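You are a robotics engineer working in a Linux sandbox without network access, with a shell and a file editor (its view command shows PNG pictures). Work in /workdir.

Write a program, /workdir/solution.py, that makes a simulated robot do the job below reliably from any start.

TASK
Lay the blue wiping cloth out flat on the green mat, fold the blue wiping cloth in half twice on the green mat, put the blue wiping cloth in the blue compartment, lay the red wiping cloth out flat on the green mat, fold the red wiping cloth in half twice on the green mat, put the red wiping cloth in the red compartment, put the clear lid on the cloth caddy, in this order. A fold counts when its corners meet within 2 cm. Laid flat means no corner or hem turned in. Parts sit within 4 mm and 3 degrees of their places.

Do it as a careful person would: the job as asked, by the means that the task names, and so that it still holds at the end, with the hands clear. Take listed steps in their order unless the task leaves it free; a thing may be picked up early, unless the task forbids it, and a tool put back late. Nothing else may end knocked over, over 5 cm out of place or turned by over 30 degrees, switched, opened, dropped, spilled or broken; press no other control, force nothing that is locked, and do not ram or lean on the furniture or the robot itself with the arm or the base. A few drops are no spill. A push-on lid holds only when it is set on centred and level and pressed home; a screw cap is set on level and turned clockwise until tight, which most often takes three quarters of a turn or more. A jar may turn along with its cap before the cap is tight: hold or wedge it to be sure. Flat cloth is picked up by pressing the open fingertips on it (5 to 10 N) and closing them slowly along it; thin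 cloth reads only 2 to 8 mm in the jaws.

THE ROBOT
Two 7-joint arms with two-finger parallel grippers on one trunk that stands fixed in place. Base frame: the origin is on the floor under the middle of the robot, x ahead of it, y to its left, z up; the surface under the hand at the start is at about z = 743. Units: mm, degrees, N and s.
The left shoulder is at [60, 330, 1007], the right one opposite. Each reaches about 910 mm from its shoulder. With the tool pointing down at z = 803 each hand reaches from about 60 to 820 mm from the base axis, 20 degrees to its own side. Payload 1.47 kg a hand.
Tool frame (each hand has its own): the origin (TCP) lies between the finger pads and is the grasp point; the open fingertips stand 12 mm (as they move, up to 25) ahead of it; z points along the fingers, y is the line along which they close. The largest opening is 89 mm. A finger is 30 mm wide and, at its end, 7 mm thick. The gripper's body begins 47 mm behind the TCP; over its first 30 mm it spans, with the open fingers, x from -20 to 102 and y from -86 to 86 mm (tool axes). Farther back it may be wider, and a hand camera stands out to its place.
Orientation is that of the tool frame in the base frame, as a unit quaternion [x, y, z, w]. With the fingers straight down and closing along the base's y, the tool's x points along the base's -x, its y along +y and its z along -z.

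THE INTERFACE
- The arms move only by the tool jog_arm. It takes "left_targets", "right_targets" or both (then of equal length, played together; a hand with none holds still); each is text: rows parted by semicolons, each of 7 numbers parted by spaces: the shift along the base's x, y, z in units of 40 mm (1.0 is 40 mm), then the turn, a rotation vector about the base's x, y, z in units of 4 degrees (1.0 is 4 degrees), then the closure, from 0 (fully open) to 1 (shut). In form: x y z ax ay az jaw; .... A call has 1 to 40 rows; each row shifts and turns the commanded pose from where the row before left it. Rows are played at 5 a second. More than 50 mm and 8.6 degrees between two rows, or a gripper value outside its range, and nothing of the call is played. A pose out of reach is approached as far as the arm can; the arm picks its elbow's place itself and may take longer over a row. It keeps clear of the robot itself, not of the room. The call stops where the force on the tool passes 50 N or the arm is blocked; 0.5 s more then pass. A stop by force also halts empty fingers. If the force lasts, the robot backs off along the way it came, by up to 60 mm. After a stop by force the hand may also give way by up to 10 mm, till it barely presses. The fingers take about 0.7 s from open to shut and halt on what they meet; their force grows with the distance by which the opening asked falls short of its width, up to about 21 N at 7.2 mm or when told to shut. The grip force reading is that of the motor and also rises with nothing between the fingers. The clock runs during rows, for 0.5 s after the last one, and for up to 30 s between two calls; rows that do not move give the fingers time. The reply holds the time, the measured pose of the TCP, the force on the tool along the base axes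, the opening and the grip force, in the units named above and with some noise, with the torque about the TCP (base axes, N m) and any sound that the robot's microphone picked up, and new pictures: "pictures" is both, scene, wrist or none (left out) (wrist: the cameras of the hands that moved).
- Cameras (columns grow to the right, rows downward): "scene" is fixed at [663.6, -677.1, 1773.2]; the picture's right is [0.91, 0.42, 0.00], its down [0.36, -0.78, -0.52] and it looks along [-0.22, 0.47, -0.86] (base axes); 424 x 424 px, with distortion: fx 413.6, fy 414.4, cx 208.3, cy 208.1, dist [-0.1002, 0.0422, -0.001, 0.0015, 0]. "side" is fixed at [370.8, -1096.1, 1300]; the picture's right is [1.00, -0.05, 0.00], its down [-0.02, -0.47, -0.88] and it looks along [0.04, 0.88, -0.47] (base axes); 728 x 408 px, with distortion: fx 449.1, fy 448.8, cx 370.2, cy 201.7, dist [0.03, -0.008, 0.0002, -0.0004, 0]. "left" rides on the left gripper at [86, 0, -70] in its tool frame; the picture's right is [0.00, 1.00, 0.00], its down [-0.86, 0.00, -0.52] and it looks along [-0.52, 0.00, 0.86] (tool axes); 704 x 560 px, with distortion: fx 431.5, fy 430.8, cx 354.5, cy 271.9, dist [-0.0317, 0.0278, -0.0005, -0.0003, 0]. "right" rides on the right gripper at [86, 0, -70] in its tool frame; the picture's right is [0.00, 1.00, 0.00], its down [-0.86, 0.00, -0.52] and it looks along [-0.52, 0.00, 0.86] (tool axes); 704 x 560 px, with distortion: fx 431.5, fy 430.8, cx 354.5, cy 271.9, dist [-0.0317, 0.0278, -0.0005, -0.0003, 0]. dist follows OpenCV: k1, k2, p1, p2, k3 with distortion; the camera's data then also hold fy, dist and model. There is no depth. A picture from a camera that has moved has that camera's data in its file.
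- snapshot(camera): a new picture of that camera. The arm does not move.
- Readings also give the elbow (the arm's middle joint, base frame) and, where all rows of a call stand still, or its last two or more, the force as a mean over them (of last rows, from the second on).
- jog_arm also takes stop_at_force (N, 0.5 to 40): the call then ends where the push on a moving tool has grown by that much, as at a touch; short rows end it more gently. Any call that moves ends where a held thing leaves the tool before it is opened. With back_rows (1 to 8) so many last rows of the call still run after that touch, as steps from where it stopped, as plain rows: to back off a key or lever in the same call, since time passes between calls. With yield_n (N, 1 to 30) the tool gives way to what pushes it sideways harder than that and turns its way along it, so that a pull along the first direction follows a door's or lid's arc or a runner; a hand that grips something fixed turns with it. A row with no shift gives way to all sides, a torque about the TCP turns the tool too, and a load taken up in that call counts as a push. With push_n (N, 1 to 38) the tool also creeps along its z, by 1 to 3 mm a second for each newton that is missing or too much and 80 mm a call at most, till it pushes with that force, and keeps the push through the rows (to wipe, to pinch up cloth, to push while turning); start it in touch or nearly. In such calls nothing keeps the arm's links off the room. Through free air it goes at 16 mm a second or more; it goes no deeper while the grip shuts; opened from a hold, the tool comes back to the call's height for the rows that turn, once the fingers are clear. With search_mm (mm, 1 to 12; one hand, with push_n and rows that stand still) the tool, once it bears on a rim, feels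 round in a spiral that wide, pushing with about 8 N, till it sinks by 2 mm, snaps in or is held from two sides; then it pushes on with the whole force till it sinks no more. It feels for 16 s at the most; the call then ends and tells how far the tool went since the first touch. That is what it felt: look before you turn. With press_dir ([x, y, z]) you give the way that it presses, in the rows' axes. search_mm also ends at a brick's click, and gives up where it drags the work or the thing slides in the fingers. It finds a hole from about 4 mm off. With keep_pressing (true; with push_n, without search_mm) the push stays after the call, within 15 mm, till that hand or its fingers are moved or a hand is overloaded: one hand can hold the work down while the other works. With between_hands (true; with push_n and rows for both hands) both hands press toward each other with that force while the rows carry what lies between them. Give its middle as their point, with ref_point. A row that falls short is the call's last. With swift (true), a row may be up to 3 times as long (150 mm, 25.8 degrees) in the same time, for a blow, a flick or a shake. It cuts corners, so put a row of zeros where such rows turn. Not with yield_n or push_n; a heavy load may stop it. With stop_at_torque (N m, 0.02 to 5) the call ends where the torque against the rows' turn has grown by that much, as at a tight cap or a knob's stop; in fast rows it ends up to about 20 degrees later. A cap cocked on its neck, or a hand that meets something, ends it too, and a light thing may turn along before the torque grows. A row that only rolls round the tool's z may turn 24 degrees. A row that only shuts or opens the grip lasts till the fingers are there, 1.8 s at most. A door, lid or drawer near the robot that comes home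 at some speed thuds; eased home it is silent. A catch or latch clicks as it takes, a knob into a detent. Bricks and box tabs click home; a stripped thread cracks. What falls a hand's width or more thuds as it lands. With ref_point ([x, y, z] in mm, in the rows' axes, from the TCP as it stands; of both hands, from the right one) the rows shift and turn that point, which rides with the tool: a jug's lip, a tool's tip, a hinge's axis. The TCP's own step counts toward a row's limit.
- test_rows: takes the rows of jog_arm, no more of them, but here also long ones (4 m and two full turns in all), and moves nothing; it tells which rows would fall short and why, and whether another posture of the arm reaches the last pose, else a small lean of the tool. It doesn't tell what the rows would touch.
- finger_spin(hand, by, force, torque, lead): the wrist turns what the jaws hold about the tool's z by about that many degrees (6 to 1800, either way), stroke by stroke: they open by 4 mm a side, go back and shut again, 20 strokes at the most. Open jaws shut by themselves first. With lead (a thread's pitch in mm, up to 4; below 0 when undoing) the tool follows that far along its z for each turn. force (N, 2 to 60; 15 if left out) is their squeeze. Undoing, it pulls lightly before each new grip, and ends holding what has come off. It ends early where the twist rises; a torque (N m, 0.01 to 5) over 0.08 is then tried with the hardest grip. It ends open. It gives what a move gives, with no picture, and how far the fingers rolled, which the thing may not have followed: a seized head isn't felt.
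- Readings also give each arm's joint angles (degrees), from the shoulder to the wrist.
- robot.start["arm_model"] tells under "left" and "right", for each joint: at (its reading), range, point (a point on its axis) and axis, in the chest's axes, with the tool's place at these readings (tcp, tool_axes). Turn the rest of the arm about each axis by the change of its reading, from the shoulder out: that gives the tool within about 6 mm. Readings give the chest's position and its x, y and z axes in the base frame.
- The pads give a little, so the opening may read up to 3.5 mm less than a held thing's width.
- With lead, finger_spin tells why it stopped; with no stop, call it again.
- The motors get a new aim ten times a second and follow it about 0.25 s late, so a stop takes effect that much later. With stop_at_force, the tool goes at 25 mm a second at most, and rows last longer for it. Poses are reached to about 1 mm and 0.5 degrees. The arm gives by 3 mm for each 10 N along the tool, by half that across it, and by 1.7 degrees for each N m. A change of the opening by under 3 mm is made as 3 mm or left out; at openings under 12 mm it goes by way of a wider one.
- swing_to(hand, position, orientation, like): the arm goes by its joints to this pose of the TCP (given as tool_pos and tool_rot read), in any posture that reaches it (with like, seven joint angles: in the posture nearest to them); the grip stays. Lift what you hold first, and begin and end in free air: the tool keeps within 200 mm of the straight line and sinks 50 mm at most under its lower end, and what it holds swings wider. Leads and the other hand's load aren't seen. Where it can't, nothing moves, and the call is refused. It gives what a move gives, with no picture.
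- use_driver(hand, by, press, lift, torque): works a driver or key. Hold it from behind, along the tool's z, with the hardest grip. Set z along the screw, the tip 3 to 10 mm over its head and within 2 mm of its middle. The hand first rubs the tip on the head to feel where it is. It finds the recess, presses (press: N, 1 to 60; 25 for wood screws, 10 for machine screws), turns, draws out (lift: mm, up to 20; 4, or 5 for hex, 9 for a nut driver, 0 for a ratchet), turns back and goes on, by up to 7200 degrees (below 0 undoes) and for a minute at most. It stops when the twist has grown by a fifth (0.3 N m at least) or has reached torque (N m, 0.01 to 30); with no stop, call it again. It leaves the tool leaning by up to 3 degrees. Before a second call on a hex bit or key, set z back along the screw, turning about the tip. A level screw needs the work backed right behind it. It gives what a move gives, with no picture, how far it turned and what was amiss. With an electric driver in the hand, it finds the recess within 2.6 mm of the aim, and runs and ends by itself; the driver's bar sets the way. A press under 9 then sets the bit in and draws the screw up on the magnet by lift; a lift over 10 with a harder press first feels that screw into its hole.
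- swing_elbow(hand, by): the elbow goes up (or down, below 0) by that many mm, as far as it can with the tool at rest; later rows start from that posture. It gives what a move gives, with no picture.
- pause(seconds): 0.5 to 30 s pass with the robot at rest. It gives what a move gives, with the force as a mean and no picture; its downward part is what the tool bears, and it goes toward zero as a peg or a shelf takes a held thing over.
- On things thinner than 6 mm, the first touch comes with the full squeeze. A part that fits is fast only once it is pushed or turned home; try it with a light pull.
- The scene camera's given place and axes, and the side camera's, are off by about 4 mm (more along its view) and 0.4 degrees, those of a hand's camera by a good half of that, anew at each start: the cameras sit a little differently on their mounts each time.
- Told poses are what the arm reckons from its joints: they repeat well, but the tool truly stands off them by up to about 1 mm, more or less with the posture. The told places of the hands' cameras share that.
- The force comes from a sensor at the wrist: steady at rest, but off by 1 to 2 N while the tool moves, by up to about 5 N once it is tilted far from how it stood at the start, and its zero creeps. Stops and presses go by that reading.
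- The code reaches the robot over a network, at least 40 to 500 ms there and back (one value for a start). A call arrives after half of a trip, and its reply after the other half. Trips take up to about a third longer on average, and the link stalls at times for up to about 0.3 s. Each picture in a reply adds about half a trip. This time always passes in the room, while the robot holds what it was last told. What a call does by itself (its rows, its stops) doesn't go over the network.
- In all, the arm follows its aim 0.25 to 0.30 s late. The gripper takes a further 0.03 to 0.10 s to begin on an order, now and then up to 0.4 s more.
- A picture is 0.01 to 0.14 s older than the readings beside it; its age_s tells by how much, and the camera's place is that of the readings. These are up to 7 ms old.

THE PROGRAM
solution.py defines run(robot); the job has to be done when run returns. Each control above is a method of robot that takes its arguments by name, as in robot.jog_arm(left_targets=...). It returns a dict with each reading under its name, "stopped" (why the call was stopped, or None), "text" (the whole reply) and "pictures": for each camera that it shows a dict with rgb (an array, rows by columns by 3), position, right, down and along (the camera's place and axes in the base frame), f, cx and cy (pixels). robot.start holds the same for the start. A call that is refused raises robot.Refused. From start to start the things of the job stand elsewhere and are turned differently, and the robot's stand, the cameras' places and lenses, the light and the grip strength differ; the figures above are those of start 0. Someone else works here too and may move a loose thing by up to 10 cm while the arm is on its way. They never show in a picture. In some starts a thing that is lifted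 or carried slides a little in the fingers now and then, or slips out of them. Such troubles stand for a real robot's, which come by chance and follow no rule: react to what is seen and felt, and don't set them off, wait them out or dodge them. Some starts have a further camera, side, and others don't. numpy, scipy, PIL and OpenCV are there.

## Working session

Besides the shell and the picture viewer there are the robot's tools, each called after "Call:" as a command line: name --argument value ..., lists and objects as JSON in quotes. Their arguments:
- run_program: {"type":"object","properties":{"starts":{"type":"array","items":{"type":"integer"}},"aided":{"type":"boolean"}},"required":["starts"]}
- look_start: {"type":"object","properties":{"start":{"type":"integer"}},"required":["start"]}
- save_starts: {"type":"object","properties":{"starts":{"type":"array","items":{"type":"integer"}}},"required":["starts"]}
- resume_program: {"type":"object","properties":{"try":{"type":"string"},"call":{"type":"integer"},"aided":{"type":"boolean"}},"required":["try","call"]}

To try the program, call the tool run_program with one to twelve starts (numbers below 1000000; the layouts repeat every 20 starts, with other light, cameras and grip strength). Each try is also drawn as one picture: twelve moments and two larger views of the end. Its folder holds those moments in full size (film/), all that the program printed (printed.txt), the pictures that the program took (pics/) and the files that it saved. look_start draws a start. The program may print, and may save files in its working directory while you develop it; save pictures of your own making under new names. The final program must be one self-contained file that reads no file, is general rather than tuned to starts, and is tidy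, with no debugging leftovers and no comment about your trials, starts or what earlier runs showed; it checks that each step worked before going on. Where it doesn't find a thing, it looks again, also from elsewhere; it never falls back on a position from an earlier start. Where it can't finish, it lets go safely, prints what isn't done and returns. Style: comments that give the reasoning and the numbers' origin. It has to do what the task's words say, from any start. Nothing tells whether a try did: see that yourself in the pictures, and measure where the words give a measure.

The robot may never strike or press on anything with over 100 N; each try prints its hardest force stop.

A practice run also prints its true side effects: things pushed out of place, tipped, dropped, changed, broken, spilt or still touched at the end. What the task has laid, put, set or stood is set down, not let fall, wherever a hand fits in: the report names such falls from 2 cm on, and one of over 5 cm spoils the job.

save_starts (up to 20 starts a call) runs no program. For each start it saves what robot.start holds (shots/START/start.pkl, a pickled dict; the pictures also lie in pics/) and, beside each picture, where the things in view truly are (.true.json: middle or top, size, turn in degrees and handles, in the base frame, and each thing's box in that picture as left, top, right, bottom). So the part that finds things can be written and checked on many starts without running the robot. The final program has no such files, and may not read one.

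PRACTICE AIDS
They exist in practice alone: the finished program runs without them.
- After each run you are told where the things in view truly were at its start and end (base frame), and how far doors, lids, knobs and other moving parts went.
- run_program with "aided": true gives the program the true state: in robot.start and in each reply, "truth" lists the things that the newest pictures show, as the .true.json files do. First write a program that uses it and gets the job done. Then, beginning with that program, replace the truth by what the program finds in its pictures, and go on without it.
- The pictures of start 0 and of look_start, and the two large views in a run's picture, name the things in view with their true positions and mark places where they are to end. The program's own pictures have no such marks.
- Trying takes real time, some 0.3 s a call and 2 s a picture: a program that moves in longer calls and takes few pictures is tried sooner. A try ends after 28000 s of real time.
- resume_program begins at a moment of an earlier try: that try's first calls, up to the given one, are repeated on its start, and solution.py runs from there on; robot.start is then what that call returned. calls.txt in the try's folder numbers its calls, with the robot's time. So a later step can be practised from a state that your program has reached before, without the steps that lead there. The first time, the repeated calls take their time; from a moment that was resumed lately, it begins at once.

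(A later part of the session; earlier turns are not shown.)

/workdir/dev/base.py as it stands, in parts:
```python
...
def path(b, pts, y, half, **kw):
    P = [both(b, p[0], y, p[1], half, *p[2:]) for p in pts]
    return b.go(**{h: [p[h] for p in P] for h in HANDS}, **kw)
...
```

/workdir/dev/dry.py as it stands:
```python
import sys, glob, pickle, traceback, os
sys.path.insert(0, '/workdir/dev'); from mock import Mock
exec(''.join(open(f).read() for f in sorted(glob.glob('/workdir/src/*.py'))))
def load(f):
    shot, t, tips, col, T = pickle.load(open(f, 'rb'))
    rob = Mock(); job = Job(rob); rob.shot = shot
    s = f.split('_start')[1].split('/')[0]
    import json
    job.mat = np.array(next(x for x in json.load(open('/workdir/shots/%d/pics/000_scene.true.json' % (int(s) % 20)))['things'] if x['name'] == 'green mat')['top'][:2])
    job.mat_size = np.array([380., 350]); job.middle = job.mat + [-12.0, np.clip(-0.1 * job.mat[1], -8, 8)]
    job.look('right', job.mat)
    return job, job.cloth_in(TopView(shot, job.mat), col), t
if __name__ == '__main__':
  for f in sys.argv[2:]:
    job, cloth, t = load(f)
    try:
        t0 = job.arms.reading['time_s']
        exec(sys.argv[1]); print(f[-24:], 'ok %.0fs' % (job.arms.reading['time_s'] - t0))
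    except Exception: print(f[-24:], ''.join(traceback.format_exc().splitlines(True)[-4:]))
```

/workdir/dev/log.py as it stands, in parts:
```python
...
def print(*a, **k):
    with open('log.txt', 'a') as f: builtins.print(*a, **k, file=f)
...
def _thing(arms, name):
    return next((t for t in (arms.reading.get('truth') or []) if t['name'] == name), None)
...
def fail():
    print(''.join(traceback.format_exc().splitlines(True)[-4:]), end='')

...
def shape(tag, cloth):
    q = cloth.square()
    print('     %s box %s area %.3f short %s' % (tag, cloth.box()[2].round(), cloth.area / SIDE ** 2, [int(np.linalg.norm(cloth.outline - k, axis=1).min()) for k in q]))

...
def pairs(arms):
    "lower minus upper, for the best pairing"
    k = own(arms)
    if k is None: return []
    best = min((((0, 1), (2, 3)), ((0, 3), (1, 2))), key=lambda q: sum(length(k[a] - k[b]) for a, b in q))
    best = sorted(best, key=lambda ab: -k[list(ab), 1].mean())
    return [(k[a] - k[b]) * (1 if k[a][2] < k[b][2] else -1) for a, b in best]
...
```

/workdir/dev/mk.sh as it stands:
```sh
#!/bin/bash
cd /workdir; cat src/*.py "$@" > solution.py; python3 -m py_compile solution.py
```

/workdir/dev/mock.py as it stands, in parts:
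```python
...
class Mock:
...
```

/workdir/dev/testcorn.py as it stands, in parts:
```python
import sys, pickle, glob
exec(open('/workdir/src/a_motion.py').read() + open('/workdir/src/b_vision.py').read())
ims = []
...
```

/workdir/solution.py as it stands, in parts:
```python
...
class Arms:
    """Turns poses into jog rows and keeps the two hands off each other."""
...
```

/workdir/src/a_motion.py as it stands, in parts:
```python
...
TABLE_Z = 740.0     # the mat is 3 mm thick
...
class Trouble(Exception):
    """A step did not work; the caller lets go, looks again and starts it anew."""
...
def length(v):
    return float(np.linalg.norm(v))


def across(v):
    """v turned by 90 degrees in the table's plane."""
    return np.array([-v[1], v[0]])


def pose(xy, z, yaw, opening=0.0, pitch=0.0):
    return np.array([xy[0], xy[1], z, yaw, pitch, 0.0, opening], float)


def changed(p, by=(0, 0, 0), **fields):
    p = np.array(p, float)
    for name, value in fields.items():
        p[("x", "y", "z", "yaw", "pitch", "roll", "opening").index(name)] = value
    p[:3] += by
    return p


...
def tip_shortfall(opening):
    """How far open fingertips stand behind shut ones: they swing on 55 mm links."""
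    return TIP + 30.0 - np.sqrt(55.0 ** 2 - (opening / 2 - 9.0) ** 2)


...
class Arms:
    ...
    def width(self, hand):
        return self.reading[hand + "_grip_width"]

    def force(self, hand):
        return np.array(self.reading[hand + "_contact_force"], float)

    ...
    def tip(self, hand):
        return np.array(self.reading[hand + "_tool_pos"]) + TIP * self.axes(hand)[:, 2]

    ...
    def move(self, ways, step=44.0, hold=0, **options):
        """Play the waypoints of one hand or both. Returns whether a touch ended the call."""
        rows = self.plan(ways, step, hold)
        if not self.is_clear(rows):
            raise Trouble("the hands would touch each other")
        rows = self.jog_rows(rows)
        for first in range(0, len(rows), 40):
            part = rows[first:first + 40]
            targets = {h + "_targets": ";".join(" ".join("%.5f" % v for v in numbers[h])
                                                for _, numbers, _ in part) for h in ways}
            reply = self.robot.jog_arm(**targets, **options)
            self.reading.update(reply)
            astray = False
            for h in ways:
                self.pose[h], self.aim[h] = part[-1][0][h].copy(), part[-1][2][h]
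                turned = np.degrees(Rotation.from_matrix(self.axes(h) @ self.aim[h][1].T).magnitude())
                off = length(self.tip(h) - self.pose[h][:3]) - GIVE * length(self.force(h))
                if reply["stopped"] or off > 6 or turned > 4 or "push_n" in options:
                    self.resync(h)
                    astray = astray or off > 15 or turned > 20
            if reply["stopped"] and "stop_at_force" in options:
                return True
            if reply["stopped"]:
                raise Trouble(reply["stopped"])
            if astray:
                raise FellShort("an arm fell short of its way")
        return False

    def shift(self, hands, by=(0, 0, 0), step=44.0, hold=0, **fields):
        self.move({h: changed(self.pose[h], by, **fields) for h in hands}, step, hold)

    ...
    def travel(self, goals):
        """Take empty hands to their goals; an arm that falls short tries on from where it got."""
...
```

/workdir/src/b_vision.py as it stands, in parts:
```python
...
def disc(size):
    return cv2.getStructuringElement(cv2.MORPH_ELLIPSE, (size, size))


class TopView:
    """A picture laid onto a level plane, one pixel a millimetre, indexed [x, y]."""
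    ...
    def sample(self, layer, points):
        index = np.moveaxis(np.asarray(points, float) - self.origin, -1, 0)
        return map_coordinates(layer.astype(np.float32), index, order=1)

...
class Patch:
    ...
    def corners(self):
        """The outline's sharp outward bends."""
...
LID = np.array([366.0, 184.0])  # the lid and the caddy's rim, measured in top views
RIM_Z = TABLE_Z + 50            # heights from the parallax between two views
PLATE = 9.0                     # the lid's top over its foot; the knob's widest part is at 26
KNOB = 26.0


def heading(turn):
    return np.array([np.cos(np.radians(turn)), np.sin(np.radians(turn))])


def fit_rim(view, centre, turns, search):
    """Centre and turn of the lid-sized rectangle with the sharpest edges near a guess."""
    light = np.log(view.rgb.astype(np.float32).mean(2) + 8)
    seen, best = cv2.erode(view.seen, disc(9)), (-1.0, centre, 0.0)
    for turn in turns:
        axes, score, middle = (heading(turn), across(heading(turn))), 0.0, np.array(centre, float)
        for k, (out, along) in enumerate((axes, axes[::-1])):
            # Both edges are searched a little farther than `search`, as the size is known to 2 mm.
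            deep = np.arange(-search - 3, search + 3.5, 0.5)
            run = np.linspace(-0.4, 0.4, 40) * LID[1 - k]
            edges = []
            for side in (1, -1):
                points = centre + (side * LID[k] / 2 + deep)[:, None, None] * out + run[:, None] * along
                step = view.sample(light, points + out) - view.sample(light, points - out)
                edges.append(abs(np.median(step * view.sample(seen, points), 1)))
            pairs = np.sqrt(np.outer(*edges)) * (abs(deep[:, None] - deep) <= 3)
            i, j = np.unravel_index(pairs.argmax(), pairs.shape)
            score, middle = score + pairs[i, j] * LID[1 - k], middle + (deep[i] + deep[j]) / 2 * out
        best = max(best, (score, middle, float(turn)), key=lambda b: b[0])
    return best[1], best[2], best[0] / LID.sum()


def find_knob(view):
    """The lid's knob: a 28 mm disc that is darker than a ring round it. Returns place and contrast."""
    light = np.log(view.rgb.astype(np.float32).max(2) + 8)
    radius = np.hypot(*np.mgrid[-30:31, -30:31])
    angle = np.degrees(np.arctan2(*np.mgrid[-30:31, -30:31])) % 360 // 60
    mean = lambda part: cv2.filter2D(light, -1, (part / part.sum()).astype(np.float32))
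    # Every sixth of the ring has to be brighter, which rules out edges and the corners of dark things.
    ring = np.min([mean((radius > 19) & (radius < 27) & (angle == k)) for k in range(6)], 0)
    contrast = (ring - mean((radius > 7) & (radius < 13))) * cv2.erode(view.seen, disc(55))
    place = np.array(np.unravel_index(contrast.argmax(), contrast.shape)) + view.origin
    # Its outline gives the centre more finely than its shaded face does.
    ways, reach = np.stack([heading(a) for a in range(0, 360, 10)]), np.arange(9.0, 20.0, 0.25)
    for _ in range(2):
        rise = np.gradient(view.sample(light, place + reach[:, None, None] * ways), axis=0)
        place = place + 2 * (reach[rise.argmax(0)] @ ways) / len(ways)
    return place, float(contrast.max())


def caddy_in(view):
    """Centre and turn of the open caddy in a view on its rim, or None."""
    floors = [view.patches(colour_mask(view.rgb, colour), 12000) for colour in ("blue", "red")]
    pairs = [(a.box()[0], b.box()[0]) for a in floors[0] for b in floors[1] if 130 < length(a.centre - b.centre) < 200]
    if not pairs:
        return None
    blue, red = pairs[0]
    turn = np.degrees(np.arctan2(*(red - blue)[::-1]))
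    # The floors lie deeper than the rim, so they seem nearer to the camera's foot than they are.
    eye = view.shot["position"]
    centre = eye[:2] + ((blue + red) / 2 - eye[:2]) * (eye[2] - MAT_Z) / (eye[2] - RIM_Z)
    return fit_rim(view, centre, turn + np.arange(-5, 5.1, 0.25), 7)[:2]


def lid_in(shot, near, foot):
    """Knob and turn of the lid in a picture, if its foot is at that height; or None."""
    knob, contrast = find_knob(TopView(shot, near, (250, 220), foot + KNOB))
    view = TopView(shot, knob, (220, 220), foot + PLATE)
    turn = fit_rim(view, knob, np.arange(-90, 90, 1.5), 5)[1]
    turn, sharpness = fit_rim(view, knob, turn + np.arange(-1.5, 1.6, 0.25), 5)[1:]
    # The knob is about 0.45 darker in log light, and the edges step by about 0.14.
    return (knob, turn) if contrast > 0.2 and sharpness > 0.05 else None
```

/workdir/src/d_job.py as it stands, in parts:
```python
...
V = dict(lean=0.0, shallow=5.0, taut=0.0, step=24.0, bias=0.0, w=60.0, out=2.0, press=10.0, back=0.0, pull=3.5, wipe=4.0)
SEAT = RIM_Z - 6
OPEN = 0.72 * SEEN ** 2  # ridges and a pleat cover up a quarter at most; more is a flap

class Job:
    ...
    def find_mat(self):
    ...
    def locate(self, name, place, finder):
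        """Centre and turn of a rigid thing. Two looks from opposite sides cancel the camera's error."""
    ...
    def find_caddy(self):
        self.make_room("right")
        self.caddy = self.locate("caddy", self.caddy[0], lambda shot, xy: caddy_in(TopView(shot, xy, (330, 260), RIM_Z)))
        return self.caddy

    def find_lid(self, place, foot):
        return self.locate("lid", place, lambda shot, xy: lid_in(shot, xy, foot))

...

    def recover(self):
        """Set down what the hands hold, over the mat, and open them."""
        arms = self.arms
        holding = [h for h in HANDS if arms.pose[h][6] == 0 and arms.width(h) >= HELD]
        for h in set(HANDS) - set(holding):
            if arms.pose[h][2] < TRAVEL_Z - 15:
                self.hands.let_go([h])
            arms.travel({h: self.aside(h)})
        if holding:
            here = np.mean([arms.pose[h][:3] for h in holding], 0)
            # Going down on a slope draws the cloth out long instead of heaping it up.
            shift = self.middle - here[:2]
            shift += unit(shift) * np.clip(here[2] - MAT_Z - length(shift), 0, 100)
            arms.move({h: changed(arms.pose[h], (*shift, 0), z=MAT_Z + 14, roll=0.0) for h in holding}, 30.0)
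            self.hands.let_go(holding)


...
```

Call:
run_program --starts '[3,7,12,16,4]' --aided true

```text
start 3: the program ran to its end; ended at 70 s after 34 calls; force stops 0; side effects: none; picture: runs/024_start3/film.png
truly, at the start (base frame, mm): blue wiping cloth middle [280.0, 179.0, 758.0], its own corners [[286.0, 290.0, 741.0], [258.0, 182.0, 741.0], [214.0, 115.0, 741.0], [388.0, 184.0, 743.0]], 30% lying open; green mat top [439.0, -55.0, 743.0], turned -90.0 degrees; blue compartment top [343.0, -360.0, 744.0], turned -90.0 degrees; red wiping cloth middle [579.0, 225.0, 759.0], its own corners [[477.0, 246.0, 757.0], [551.0, 223.0, 741.0], [566.0, 167.0, 746.0], [604.0, 341.0, 741.0]], 32% lying open; red compartment top [524.0, -360.0, 744.0], turned -90.0 degrees; clear lid middle [418.0, -594.0, 758.0], turned -91.0 degrees; cloth caddy middle [434.0, -360.0, 765.0], turned -90.0 degrees
truly, at the end (base frame, mm): blue wiping cloth middle [280.0, 179.0, 758.0], its own corners [[286.0, 290.0, 741.0], [258.0, 182.0, 741.0], [214.0, 115.0, 741.0], [388.0, 184.0, 743.0]], 30% lying open; green mat top [439.0, -55.0, 743.0], turned -90.0 degrees; blue compartment top [344.0, -360.0, 744.0], turned -90.0 degrees; red wiping cloth middle [579.0, 225.0, 759.0], its own corners [[477.0, 246.0, 757.0], [551.0, 223.0, 741.0], [566.0, 167.0, 746.0], [604.0, 341.0, 741.0]], 32% lying open; red compartment top [525.0, -360.0, 744.0], turned -90.0 degrees; clear lid middle [435.0, -361.0, 801.0], turned -90.0 degrees; cloth caddy middle [434.0, -360.0, 765.0], turned -90.0 degrees

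start 7: the program ran to its end; ended at 30 s after 15 calls; force stops 0; side effects: none; picture: runs/024_start7/film.png
truly, at the start (base frame, mm): blue wiping cloth middle [336.0, 349.0, 760.0], its own corners [[332.0, 459.0, 741.0], [321.0, 357.0, 741.0], [281.0, 287.0, 741.0], [446.0, 354.0, 743.0]], 29% lying open; green mat top [439.0, 45.0, 743.0], turned -90.0 degrees; blue compartment top [343.0, -260.0, 744.0], turned -90.0 degrees; red wiping cloth middle [640.0, 343.0, 760.0], its own corners [[547.0, 361.0, 747.0], [606.0, 327.0, 741.0], [631.0, 277.0, 756.0], [641.0, 456.0, 741.0]], 26% lying open; red compartment top [524.0, -260.0, 744.0], turned -90.0 degrees; clear lid middle [463.0, -496.0, 758.0], turned -100.0 degrees; cloth caddy middle [434.0, -260.0, 765.0], turned -90.0 degrees
truly, at the end (base frame, mm): blue wiping cloth middle [336.0, 349.0, 760.0], its own corners [[332.0, 459.0, 741.0], [321.0, 357.0, 741.0], [281.0, 287.0, 741.0], [446.0, 354.0, 743.0]], 29% lying open; green mat top [439.0, 45.0, 743.0], turned -90.0 degrees; blue compartment top [343.0, -260.0, 744.0], turned -90.0 degrees; red wiping cloth middle [640.0, 343.0, 760.0], its own corners [[547.0, 361.0, 747.0], [606.0, 327.0, 741.0], [631.0, 277.0, 756.0], [641.0, 456.0, 741.0]], 26% lying open; clear lid middle [462.0, -468.0, 758.0], turned -97.0 degrees; cloth caddy middle [434.0, -260.0, 765.0], turned -90.0 degrees

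start 12: the program ran to its end; ended at 59 s after 35 calls; force stops 0; side effects: none; picture: runs/024_start12/film.png
truly, at the start (base frame, mm): blue wiping cloth middle [376.0, 362.0, 759.0], its own corners [[345.0, 463.0, 741.0], [335.0, 367.0, 741.0], [344.0, 269.0, 744.0], [462.0, 399.0, 741.0]], 30% lying open; green mat top [439.0, 145.0, 743.0], turned -90.0 degrees; blue compartment top [344.0, -160.0, 744.0], turned -90.0 degrees; red wiping cloth middle [606.0, 490.0, 761.0], its own corners [[511.0, 478.0, 768.0], [571.0, 473.0, 741.0], [582.0, 427.0, 772.0], [568.0, 596.0, 741.0]], 26% lying open; red compartment top [525.0, -160.0, 744.0], turned -90.0 degrees; clear lid middle [500.0, -418.0, 758.0], turned -88.0 degrees; cloth caddy middle [434.0, -160.0, 765.0], turned -90.0 degrees
truly, at the end (base frame, mm): blue wiping cloth middle [376.0, 362.0, 759.0], its own corners [[345.0, 463.0, 741.0], [335.0, 367.0, 741.0], [344.0, 269.0, 744.0], [462.0, 399.0, 741.0]], 30% lying open; green mat top [439.0, 145.0, 743.0], turned -90.0 degrees; blue compartment top [344.0, -160.0, 744.0], turned -90.0 degrees; red wiping cloth middle [606.0, 490.0, 761.0], its own corners [[511.0, 478.0, 768.0], [571.0, 473.0, 741.0], [582.0, 427.0, 772.0], [568.0, 596.0, 741.0]], 26% lying open; red compartment top [525.0, -160.0, 744.0], turned -90.0 degrees; clear lid middle [437.0, -160.0, 805.0], turned -90.0 degrees; cloth caddy middle [434.0, -160.0, 765.0], turned -90.0 degrees

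start 16: the program ran to its end; ended at 51 s after 24 calls; force stops 0; side effects: none; picture: runs/024_start16/film.png
truly, at the start (base frame, mm): blue wiping cloth middle [390.0, 420.0, 757.0], its own corners [[317.0, 509.0, 741.0], [359.0, 420.0, 741.0], [389.0, 344.0, 741.0], [464.0, 494.0, 743.0]], 29% lying open; green mat top [489.0, 95.0, 743.0], turned -90.0 degrees; blue compartment top [394.0, -210.0, 744.0], turned -90.0 degrees; red wiping cloth middle [712.0, 400.0, 761.0], its own corners [[623.0, 394.0, 752.0], [681.0, 401.0, 741.0], [689.0, 332.0, 744.0], [735.0, 514.0, 741.0]], 24% lying open; red compartment top [575.0, -210.0, 744.0], turned -90.0 degrees; clear lid middle [560.0, -444.0, 758.0], turned 82.0 degrees; cloth caddy middle [484.0, -210.0, 765.0], turned -90.0 degrees
truly, at the end (base frame, mm): blue wiping cloth middle [390.0, 420.0, 757.0], its own corners [[317.0, 509.0, 741.0], [359.0, 420.0, 741.0], [389.0, 344.0, 741.0], [464.0, 494.0, 743.0]], 29% lying open; green mat top [489.0, 95.0, 743.0], turned -90.0 degrees; blue compartment top [394.0, -210.0, 744.0], turned -90.0 degrees; red wiping cloth middle [712.0, 400.0, 761.0], its own corners [[623.0, 394.0, 752.0], [681.0, 401.0, 741.0], [689.0, 332.0, 744.0], [735.0, 514.0, 741.0]], 24% lying open; red compartment top [575.0, -210.0, 744.0], turned -90.0 degrees; clear lid middle [486.0, -210.0, 801.0], turned 90.0 degrees; cloth caddy middle [484.0, -210.0, 765.0], turned -90.0 degrees

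start 4: the program ran to its end; ended at 48 s after 24 calls; force stops 0; side effects: none; picture: runs/024_start4/film.png
truly, at the start (base frame, mm): blue wiping cloth middle [440.0, 383.0, 759.0], its own corners [[444.0, 487.0, 741.0], [427.0, 390.0, 741.0], [369.0, 328.0, 743.0], [533.0, 374.0, 741.0]], 27% lying open; green mat top [539.0, 145.0, 743.0], turned -90.0 degrees; blue compartment top [443.0, -160.0, 744.0], turned -90.0 degrees; red wiping cloth middle [751.0, 495.0, 757.0], its own corners [[664.0, 463.0, 755.0], [734.0, 455.0, 741.0], [844.0, 410.0, 741.0], [742.0, 634.0, 741.0]], 35% lying open; red compartment top [624.0, -160.0, 744.0], turned -90.0 degrees; clear lid middle [584.0, -417.0, 758.0], turned -86.0 degrees; cloth caddy middle [534.0, -160.0, 765.0], turned -90.0 degrees
truly, at the end (base frame, mm): blue wiping cloth middle [440.0, 383.0, 759.0], its own corners [[444.0, 487.0, 741.0], [427.0, 390.0, 741.0], [369.0, 328.0, 743.0], [533.0, 374.0, 741.0]], 27% lying open; green mat top [539.0, 145.0, 743.0], turned -90.0 degrees; blue compartment top [444.0, -160.0, 744.0], turned -90.0 degrees; red wiping cloth middle [751.0, 495.0, 757.0], its own corners [[664.0, 463.0, 755.0], [734.0, 455.0, 741.0], [844.0, 410.0, 741.0], [742.0, 634.0, 741.0]], 35% lying open; red compartment top [625.0, -160.0, 744.0], turned -90.0 degrees; clear lid middle [538.0, -159.0, 805.0], turned -90.0 degrees; cloth caddy middle [534.0, -160.0, 765.0], turned -90.0 degrees
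```

```bash
cd /workdir; for s in 3 7 12 16 4; do echo == $s; grep -v " pic " runs/024_start$s/log.txt | sed "s/'name': //g; s/'size': [^]]*], //g; s/'box': [^]]*]//g" | cut -c1-330; done
```

```text
== 3
clock 03:36:22
caddy (array([ 434.79737947, -359.84290163]), 0.23687003749104243)
lid [ 418.70497794 -593.32007286] -0.875 {'clear lid', 'centre': [418.0, -594.0, 758.0], 'yaw': -91.0, 'tilt': 0, 'foot_top_z': [740.0, 777.0]}
grip 29.6 [0.  0.1 0. ]
over 29.6 [ 0.1  0.  -2.5] {'clear lid', 'centre': [434.0, -361.0, 821.0], 'yaw': -90.0, 'tilt': 0, 'foot_top_z': [801.0, 840.0]}
touch [ 0.90262053 -0.35709837 -0.3       ] [ 0.   0.  -2.2]
{'clear lid', 'centre': [435.0, -361.0, 802.0], 'yaw': -90.0, 'tilt': 0, 'foot_top_z': [783.0, 821.0]}
press [ 1.40286526 -0.32635532 -0.69990211] [-7.6 -1.9 22.4] -8.090998898794851 87.0, -530.0, 1225.9]
right joints allow a turn about the tool's z of: [260.0, -130.0]
chest position: [-0.5, 0.2, 1006.9]
chest axes: [[1.0, 0.0, 0.0005], [0.0, 1.0, -0.0002], [-0.0005, 0.0002, 1.0]]
after (array([ 435.61145064, -360.42182349]), 0.0) {'clear lid', 'centre': [435.0, -361.0, 801.0], 'yaw': -90.0, 'tilt': 0, 'foot_top_z': [783.0, 820.0]} {'cloth caddy', 'centre': [434.0, -360.0, 765.0], 'yaw': -90.0, 'tilt': 0, 'foot_top_z': [740.0, 790.0]}
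== 7
clock 03:36:23
caddy (array([ 434.42198261, -261.01219914]), 0.0)
lid [ 462.58610708 -496.54720722] -10.125 {'clear lid', 'centre': [463.0, -496.0, 758.0], 'yaw': -100.0, 'tilt': 0, 'foot_top_z': [740.0, 777.0]}
grip 29.7 [0. 0. 0.]
                ~~~~~^^^^^^^^^^^^^^^^^^^^^
  File "solution.py", line 225, in move
    raise Trouble(reply["stopped"])
<run_path>.Trouble: stopped in row 7 (right hand): the held thing left the tool; the commanded pose is now the measured one
== 12
clock 03:36:22
caddy (array([ 434.74200159, -161.75505144]), 0.125)
lid [ 499.0314161  -418.94542116] 1.875 {'clear lid', 'centre': [500.0, -418.0, 758.0], 'yaw': -88.0, 'tilt': 0, 'foot_top_z': [740.0, 777.0]}
grip 29.5 [-0.1  0.   0. ]
over 29.5 [ 0.1 -0.2 -2.9] {'clear lid', 'centre': [436.0, -160.0, 821.0], 'yaw': -90.0, 'tilt': 0, 'foot_top_z': [802.0, 840.0]}
touch [2.53111332 0.99043903 2.10063717] [ 0.3  0.  -1.5]
{'clear lid', 'centre': [437.0, -160.0, 805.0], 'yaw': -90.0, 'tilt': 1, 'foot_top_z': [784.0, 827.0]}
press [4.99602092 2.09405284 1.40078311] [-4.4 -2.8 21.9] -5.832696824862296 10.1, -270.0, 1294.0]
right joints allow a turn about the tool's z of: [290.0, -100.0]
chest position: [-0.4, 0.1, 1007.1]
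chest axes: [[1.0, 0.0, 0.0004], [0.0, 1.0, -0.0001], [-0.0004, 0.0001, 1.0]]
           ~~~~~~~~~~~^^^^^^^^^^^^^^^^^^^^^^^^^^^^^^^^^^^^^^^^^^^^^^^^^^^^^^^
  File "solution.py", line 1099, in locate
    raise Trouble("the %s is not to be found" % name)
<run_path>.Trouble: the lid is not to be found
== 16
clock 03:36:24
caddy (array([ 485.41172184, -209.93496103]), -0.090371557404481)
lid [ 561.14224112 -443.7497977 ] -8.0 {'clear lid', 'centre': [560.0, -444.0, 758.0], 'yaw': 82.0, 'tilt': 0, 'foot_top_z': [740.0, 777.0]}
grip 29.6 [0.4 0.1 0.4]
over 29.6 [ 0.1  0.  -2.5] {'clear lid', 'centre': [485.0, -209.0, 821.0], 'yaw': 90.0, 'tilt': 0, 'foot_top_z': [802.0, 839.0]}
touch [ 0.08822921  0.46570326 -0.99990211] [-0.1  0.  -2.2]
{'clear lid', 'centre': [485.0, -210.0, 802.0], 'yaw': 90.0, 'tilt': 0, 'foot_top_z': [783.0, 820.0]}
press [ 0.62288261  0.60030764 -1.09995105] [-8.9 -2.8 21.2] -8.09735775962838 8.9, -300.0, 1289.1]
right joints allow a turn about the tool's z of: [290.0, -100.0]
chest position: [-0.4, -0.1, 1006.9]
chest axes: [[1.0, 0.0, 0.0005], [0.0, 1.0, -0.0001], [-0.0005, 0.0001, 1.0]]
after (array([ 485.49496715, -209.32130734]), 0.0) {'clear lid', 'centre': [486.0, -210.0, 801.0], 'yaw': 90.0, 'tilt': 0, 'foot_top_z': [783.0, 820.0]} {'cloth caddy', 'centre': [484.0, -210.0, 765.0], 'yaw': -90.0, 'tilt': 0, 'foot_top_z': [740.0, 790.0]}
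== 4
clock 03:36:23
caddy (array([ 535.31155362, -160.34846209]), 0.306464705140441)
lid [ 584.29681133 -417.57945434] 4.375 {'clear lid', 'centre': [584.0, -417.0, 758.0], 'yaw': -86.0, 'tilt': 0, 'foot_top_z': [740.0, 777.0]}
grip 29.6 [-1.2  0.6  2.9]
over 30.0 [-0.3  0.1 -2.8] {'clear lid', 'centre': [535.0, -160.0, 814.0], 'yaw': -90.0, 'tilt': 0, 'foot_top_z': [795.0, 833.0]}
touch [0.26566024 0.14963839 8.8015684 ] [-0.6  0.2 -1.3]
{'clear lid', 'centre': [536.0, -160.0, 806.0], 'yaw': -90.0, 'tilt': 1, 'foot_top_z': [784.0, 827.0]}
press [3.5652206  1.41869569 8.30166407] [-6.6 -2.6 21.1] 1.3256057740132974 89.0, -283.1, 1271.0]
right joints allow a turn about the tool's z of: [280.0, -110.0]
chest position: [-0.4, 0.0, 1006.9]
chest axes: [[1.0, 0.0, 0.0005], [0.0, 1.0, -0.0001], [-0.0005, 0.0001, 1.0]]
after (array([ 538.81508834, -159.0980592 ]), -0.125) {'clear lid', 'centre': [538.0, -159.0, 805.0], 'yaw': -90.0, 'tilt': 1, 'foot_top_z': [783.0, 827.0]} {'cloth caddy', 'centre': [534.0, -160.0, 765.0], 'yaw': -90.0, 'tilt': 0, 'foot_top_z': [740.0, 790.0]}
```

```bash
cd /workdir && cat > /tmp/d.py <<'EOF'
import glob, pickle
exec(''.join(open(f).read() for f in sorted(glob.glob('/workdir/src/*.py'))))
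ims=[]
for s,c in ((12,(434,-160)),(3,(434,-360)),(4,(534,-160))):
  for f in sorted(glob.glob('/workdir/runs/024_start%d/k_*.pkl'%s))[6:10]:
    shot=pickle.load(open(f,'rb'))[0]
    if shot['rgb'].shape[0]<500: continue
    k,con=find_knob(TopView(shot,c,(250,220),783+KNOB)); print(f[-20:],k.round(),round(con,2),[np.round(fit_rim(TopView(shot,k,(220,220),z+PLATE),k,np.arange(-6,6,.5),5)[1:],2).tolist() for z in (740,765,783,790)])
    ims.append(cv2.resize(shot['rgb'][:,:,::-1],(440,350),interpolation=cv2.INTER_AREA))
cv2.imwrite('/workdir/t.png',np.hstack(ims[:3]))
EOF
python3 /tmp/d.py; tail -5 runs/024_start7/calls.txt
```

```text
024_start12/k_07.pkl [228. -88.] 0.51 [[-3.0, 0.0], [-6.0, 0.0], [-6.0, 0.0], [-6.0, 0.0]]
024_start12/k_08.pkl [ 213. -197.] 0.59 [[2.5, 0.0], [2.5, 0.0], [-3.0, 0.0], [-6.0, 0.0]]
024_start12/k_09.pkl [ 434. -159.] 0.58 [[0.0, 0.08], [0.0, 0.22], [0.0, 0.19], [0.0, 0.4]]
024_start12/k_10.pkl [ 228. -142.] 0.54 [[-0.5, 0.01], [-1.5, 0.01], [-6.0, 0.0], [2.5, 0.0]]
/024_start3/k_08.pkl [ 432. -358.] 0.34 [[0.0, 0.13], [0.0, 0.22], [0.0, 0.28], [0.0, 0.17]]
/024_start3/k_09.pkl [ 230. -413.] 0.53 [[-3.5, 0.0], [3.0, 0.0], [-6.0, 0.0], [-6.0, 0.0]]
/024_start3/k_10.pkl [ 216. -423.] 0.56 [[-5.0, 0.0], [3.5, 0.0], [-3.5, 0.0], [1.0, 0.0]]
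/024_start4/k_07.pkl [ 537. -158.] 0.32 [[0.0, 0.12], [0.0, 0.27], [0.5, 0.21], [0.0, 0.39]]
/024_start4/k_08.pkl [ 540. -160.] 0.32 [[-0.5, 0.11], [0.0, 0.23], [0.0, 0.17], [0.0, 0.13]]
11 21.9 s snapshot
12 24.2 s jog_arm
13 26.6 s jog_arm
14 28.5 s jog_arm
15 30.4 s jog_arm
```

View /workdir/t.png

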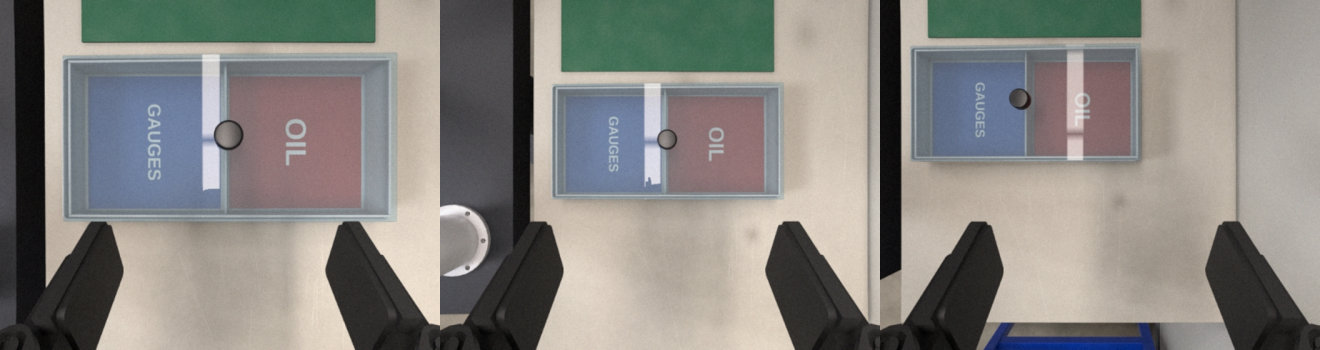

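```bash
cd /workdir && python3 - <<'EOF'
p='src/b_vision.py'; s=open(p).read()
a=s.index('def find_knob'); b=s.index('def caddy_in')
s=s[:a]+'''def knobs_in(view):
    """Places that look like the lid's knob: 30 mm wide with a dark outline (its top may shine)."""
    light = np.log(view.rgb.astype(np.float32).max(2) + 40)
    radius = np.hypot(*np.mgrid[-30:31, -30:31])
    sector = np.degrees(np.arctan2(*np.mgrid[-30:31, -30:31])) % 360 // 45

    def mean(layer, k, low, high):
        part = ((sector == k) & (radius > low) & (radius < high)).astype(np.float32)
        return cv2.filter2D(layer, -1, part / part.sum())

    # The outline has to show all the way round, which rules out edges and corners of dark things.
    darkest = cv2.erode(light, disc(5))
    contrast = np.min([mean(light, k, 21, 27) - mean(darkest, k, 12, 15) for k in range(8)], 0)
    contrast *= cv2.erode(view.seen, disc(55))
    peaks = np.argwhere((contrast == cv2.dilate(contrast, disc(41))) & (contrast > 0.1))
    ways, reach = np.stack([heading(a) for a in range(0, 360, 10)]), np.arange(11.0, 20.0, 0.25)
    for peak in sorted(peaks, key=lambda p: -contrast[tuple(p)])[:3]:
        place = peak + view.origin
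        for _ in range(2):
            rise = np.gradient(view.sample(light, place + reach[:, None, None] * ways), axis=0)
            place = place + 2 * (reach[rise.argmax(0)] @ ways) / len(ways)
        yield place


'''+s[b:]
a=s.index('def lid_in')
s=s[:a]+'''def lid_in(shot, near):
    """Knob and turn of the lid, which may lie on the table, on the caddy or aslant; or None."""
    best = (0.04, None)  # its edges step by about 0.14 in log light, the table's grain by 0.01
    for foot in (TABLE_Z, TABLE_Z + 25, SEAT_Z + 3):
        for knob in knobs_in(TopView(shot, near, (250, 220), foot + KNOB)):
            view = TopView(shot, knob, (220, 220), foot + PLATE)
            turn = fit_rim(view, knob, np.arange(-90, 90, 1.5), 5)[1]
            turn, sharpness = fit_rim(view, knob, turn + np.arange(-1.5, 1.6, 0.25), 5)[1:]
            best = max(best, (sharpness, (knob, turn)), key=lambda b: b[0])
    return best[1]
'''
s=s.replace('''RIM_Z = TABLE_Z + 50            # heights from the parallax between two views
PLATE = 9.0                     # the lid's top over its foot; the knob's widest part is at 26
KNOB = 26.0
''','''RIM_Z = TABLE_Z + 50            # this and the lid's heights were measured by touch
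SEAT_Z = RIM_Z - 7              # the lid stands on a 7 mm lip, which goes down inside the rim
PLATE = 10.0                    # the lid's top over the foot of that lip
KNOB = 30.0                     # the middle of its knob's head over the same; it is as wide
''')
open(p,'w').write(s)
p='src/d_job.py'; s=open(p).read()
a=s.index('    def find_lid('); b=s.index('    def recover(')
s=s[:a]+'''    def feel_down(self, p, lowest):
        """Go down from the pose p to the first touch; returns the fingertips' height there."""
        arms = self.arms
        arms.travel({"right": p})
        zero = arms.force("right")[2]
        if not arms.move({"right": changed(p, z=lowest)}, 5.0, stop_at_force=4.0):
            return lowest
        print('   felt', arms.tip('right').round(1), arms.force('right'), zero)
        return arms.tip("right")[2] + tip_shortfall(p[6])

    def take_lid(self, knob, turn):
        """Grip the knob as deep as the lid allows; returns the height of the lid's foot."""
        arms = self.arms
        on_caddy = (abs(knob - self.caddy[0]) < LID + 10).all()
        # The fingers close along the lid's length, so that its long ends cannot dip.
        above = pose(knob, (RIM_Z if on_caddy else TABLE_Z) + 46, (turn + 90) % 180 - 180, 60.0)
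        top = self.feel_down(above, TABLE_Z + 2)
        # Shutting fingers grow longer, so the tips are set 2 mm over the lid as they will be then.
        arms.move({"right": [changed(above, z=top + 2), changed(above, z=top + 2, opening=0.0)]}, hold=3)
        print('grip', top, arms.width('right'), arms.force('right'), (arms.tip('right')[:2] - knob).round(1))
        if abs(arms.width("right") - KNOB) > 4:
            raise Trouble("the knob is not in the fingers")
        return top - PLATE

    def set_lid(self, xy, turn, foot):
        """Carry the lid low to xy, turning it by `turn`, and set it down where its foot is that high."""
        arms = self.arms
        held = arms.pose["right"]
        # 16 mm over the rim leave room for a lid that sinks in the fingers.
        over = changed(held, x=xy[0], y=xy[1], z=max(RIM_Z + 28, held[2] + 20), yaw=held[3] + turn)
        arms.move({"right": [changed(held, z=over[2]), over]}, 30.0, hold=1)
        if abs(arms.width("right") - KNOB) > 4:
            raise Trouble("the lid has slipped")
        print('over', arms.width('right'), arms.force('right'), (arms.tip('right')[:2] - xy).round(1))
        over = changed(over, (*(xy - arms.tip("right")[:2]), 0))
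        seat = foot + PLATE + 2
        arms.move({"right": changed(over, z=seat - 8)}, 3.0, stop_at_force=4.0)
        print('touch', (arms.tip('right') - [*xy, seat]).round(1), arms.force('right'))
        if foot > TABLE_Z and arms.tip("right")[2] > seat + 1.0:
            arms.move({"right": arms.pose["right"]}, hold=4, push_n=9.0, search_mm=5.0)
            print('search', (arms.tip('right') - [*xy, seat]).round(1), arms.force('right'), arms.reading['stopped'], arms.reading['text'].split('right_elbow')[1][24:300])
        self.release_lid()

    def release_lid(self):
        p = changed(self.arms.pose["right"], z=self.arms.tip("right")[2], opening=60.0)
        self.arms.move({"right": [p, p, p, changed(p, (0, 0, 50))]})

    def lid_is_home(self):
        """A lid that is not in its seat has its lip on the rim, 7 mm higher, at one of two opposite corners."""
        centre, turn = self.caddy
        corner = 150 * heading(turn) + 65 * across(heading(turn))
        tops = [self.feel_down(pose(centre + s * corner, RIM_Z + 16, turn - 90), RIM_Z - 5) for s in (1, -1)]
        self.arms.shift(["right"], (0, 0, 50))
        print('tops', tops)
        return all(abs(top - SEAT_Z - PLATE) < 3 for top in tops)

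    def close_caddy(self):
        spare = place = self.find_caddy()[0] + [40, -240]
        for attempt in range(8):
            try:
                knob, turn = self.locate("lid", place, lid_in)
                print('lid', knob, turn, _thing(self.arms, 'clear lid'))
                centre, caddy_turn = self.caddy
                off, twist = length(knob - centre), (caddy_turn - turn + 90) % 180 - 90
                if off < 4 and abs(twist) < 2 and self.lid_is_home():
                    return
                spare = knob if attempt == 0 else spare
                foot = self.take_lid(knob, turn)
                # A lid that lies aslant, or would not go home twice, goes back and the caddy is found anew.
                if foot < TABLE_Z + 4 or off < 15 and attempt % 3:
                    place = centre
                    self.set_lid(centre, twist, SEAT_Z)
                else:
                    place = spare
                    self.set_lid(spare, twist, TABLE_Z)
                    self.find_caddy()
            except Trouble:
                fail()
                place = self.arms.pose["right"][:2].copy()
                self.release_lid()
        raise Trouble("the lid is not on the caddy")

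'''+s[b:]
s=s.replace("SEAT = RIM_Z - 6\n","")
open(p,'w').write(s)
p='src/a_motion.py'; s=open(p).read()
s=s.replace('''if reply["stopped"] and "stop_at_force" in options:''','''if reply["stopped"] and ("stop_at_force" in options or "search_mm" in options):''')
open(p,'w').write(s)
EOF
cat > dev/t6.py <<'EOF'

def run(robot):
    job = Job(robot); arms = job.arms
    job.find_mat()
    try:
        job.close_caddy(); print('DONE')
    except Exception: fail()
EOF
dev/mk.sh dev/log.py dev/t6.py
cat > /tmp/d.py <<'EOF'
import glob, pickle, time
exec(''.join(open(f).read() for f in sorted(glob.glob('/workdir/src/*.py'))))
for s,c in ((12,(434,-160)),(3,(434,-360)),(4,(534,-160))):
  for f in sorted(glob.glob('/workdir/runs/024_start%d/k_*.pkl'%s))[6:12]:
    shot=pickle.load(open(f,'rb'))[0]
    if shot['rgb'].shape[0]<500: continue
    t0=time.time(); r=lid_in(shot,c); print(f[-20:], r and ((r[0]-c).round(1), r[1]), round(time.time()-t0,1))
for d in sorted(glob.glob('/workdir/runs/023_start*')):
    r=[]
    for y in (90,270):
        shot, t = pickle.load(open('%s/l_l%d.pkl' % (d, y), 'rb')); c = np.array(t['centre'][:2]); yaw = (t['yaw'] + 180) % 180 - 90
        k,a=lid_in(shot,c); r.append([*(k-c),a-yaw])
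    shot,t=pickle.load(open('%s/l_c90.pkl' % d, 'rb')); q=lid_in(shot,t['centre'][:2])
    print(d[-7:],np.mean(r,0).round(1), 'caddy pic', q and (q[0]-t['centre'][:2]).round())
EOF
python3 /tmp/d.py
```

```text
024_start12/k_07.pkl (array([3.5, 1.5]), 0.0) 2.2
024_start12/k_08.pkl (array([3.2, 0.5]), 0.0) 2.0
024_start12/k_09.pkl (array([-4.3,  4.7]), 0.25) 1.6
024_start12/k_10.pkl (array([3.9, 0.8]), 0.25) 2.8
024_start12/k_11.pkl (array([7.4, 3.8]), 0.0) 1.9
024_start12/k_12.pkl (array([2.8, 0.8]), 0.25) 2.4
/024_start3/k_08.pkl (array([-2. ,  3.9]), 0.25) 1.5
/024_start3/k_09.pkl (array([ 6.5, -5.1]), 0.25) 2.6
/024_start3/k_10.pkl (array([ 6.3, -4.8]), 0.25) 1.9
/024_start3/k_11.pkl (array([-2.1, -1.3]), 0.25) 1.4
/024_start3/k_12.pkl (array([ 5.7, -4.5]), 0.25) 1.8
/024_start4/k_07.pkl (array([3.4, 3.8]), 0.25) 1.8
/024_start4/k_08.pkl (array([ 6.3, -1.9]), 0.0) 1.6
_start0 [-0.  -0.1 -0.5] caddy pic [-86.  90.]
_start1 [-0.4  0.3  0.1] caddy pic [-83.  87.]
start10 [0.4 0.1 0.6] caddy pic [-84.  76.]
start11 [-0.3  0.1  0.2] caddy pic None
start12 [ -1.4  -1.  -46. ] caddy pic [-135.   85.]
start13 [-0.7 -0.7  0. ] caddy pic None
start14 [ 0.5 -0.9  0. ] caddy pic [-134.   89.]
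start16 [ 0.5  0.7 -0.1] caddy pic None
_start3 [1.  0.5 0.2] caddy pic [-97.  72.]
_start4 [ 0.4 -0.5  0.4] caddy pic None
_start5 [-0.3 -0.4  0.2] caddy pic None
_start7 [-0.1 -0.5 -0.1] caddy pic None
```

```bash
cd /workdir && python3 - <<'EOF'
p='src/b_vision.py'; s=open(p).read()
s=s.replace("across(heading(turn))), 0.0, np.array(centre, float)","across(heading(turn))), 1.0, np.array(centre, float)")
s=s.replace("score, middle = score + pairs[i, j] * LID[1 - k], middle","score, middle = score * np.sqrt(pairs[i, j]), middle")
s=s.replace("    return best[1], best[2], best[0] / LID.sum()","    return best[1], best[2], best[0]")
s=s.replace("    return best[1]\n","    print('sharp %.3f' % best[0], end=' ')\n    return best[1]\n")
open(p,'w').write(s)
EOF
python3 /tmp/d.py; sed -i "/print('sharp/d" src/b_vision.py
```

```text
sharp 0.165 024_start12/k_07.pkl (array([3.5, 1.5]), 0.0) 2.6
sharp 0.237 024_start12/k_08.pkl (array([3.2, 0.5]), 0.0) 2.1
sharp 0.239 024_start12/k_09.pkl (array([-4.3,  4.7]), 0.25) 1.5
sharp 0.161 024_start12/k_10.pkl (array([3.9, 0.8]), 0.25) 2.5
sharp 0.239 024_start12/k_11.pkl (array([7.4, 3.8]), 0.0) 2.0
sharp 0.165 024_start12/k_12.pkl (array([2.8, 0.8]), 0.0) 2.4
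sharp 0.204 /024_start3/k_08.pkl (array([-1.9,  1.1]), 0.25) 1.5
sharp 0.244 /024_start3/k_09.pkl (array([ 5.7, -2.4]), 0.25) 2.5
sharp 0.255 /024_start3/k_10.pkl (array([ 6.3, -4.8]), 0.25) 2.0
sharp 0.287 /024_start3/k_11.pkl (array([-2.1, -1.3]), 0.25) 1.5
sharp 0.218 /024_start3/k_12.pkl (array([ 5.4, -2.1]), 0.25) 1.8
sharp 0.217 /024_start4/k_07.pkl (array([3.4, 3.8]), 0.25) 1.7
sharp 0.215 /024_start4/k_08.pkl (array([ 6.3, -1.9]), -0.25) 1.5
sharp 0.150 sharp 0.155 sharp 0.040 _start0 [-0.  -0.1 -0.5] caddy pic None
sharp 0.101 sharp 0.102 sharp 0.040 _start1 [-0.4  0.3  0.1] caddy pic None
sharp 0.128 sharp 0.130 sharp 0.040 start10 [0.4 0.1 0.5] caddy pic None
sharp 0.120 sharp 0.120 sharp 0.040 start11 [-0.3  0.1  0.2] caddy pic None
sharp 0.117 sharp 0.125 sharp 0.040 start12 [-1.4 -1.  -0.2] caddy pic None
sharp 0.128 sharp 0.138 sharp 0.040 start13 [-0.7 -0.7  0. ] caddy pic None
sharp 0.124 sharp 0.125 sharp 0.040 start14 [ 0.5 -0.9  0. ] caddy pic None
sharp 0.137 sharp 0.132 sharp 0.040 start16 [ 0.5  0.7 -0.1] caddy pic None
sharp 0.200 sharp 0.206 sharp 0.040 _start3 [1.  0.5 0.2] caddy pic None
sharp 0.136 sharp 0.135 sharp 0.040 _start4 [ 0.4 -0.5  0.4] caddy pic None
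sharp 0.159 sharp 0.173 sharp 0.040 _start5 [-0.3 -0.4  0.2] caddy pic None
sharp 0.128 sharp 0.138 sharp 0.040 _start7 [-0.1 -0.5  0. ] caddy pic None
```

```bash
cd /workdir && dev/mk.sh dev/log.py dev/t6.py && cat > /tmp/d.py <<'EOF'
import sys, os, pickle; sys.path.insert(0, '/workdir/dev'); from mock import Mock
os.chdir('/tmp'); exec(open('/workdir/solution.py').read())
rob = Mock(); job = Job(rob); job.mat = np.array([439., 45]); job.caddy = (job.mat + [0, -300], 0.0)
Arms.width = lambda s, h: 29; rob.floor = 0
f = job.take_lid(np.array([500., -500]), 3); job.set_lid(job.caddy[0], -3, SEAT_Z); builtins.print(f, job.lid_is_home())
EOF
python3 /tmp/d.py
```

```text
732.0 False
```

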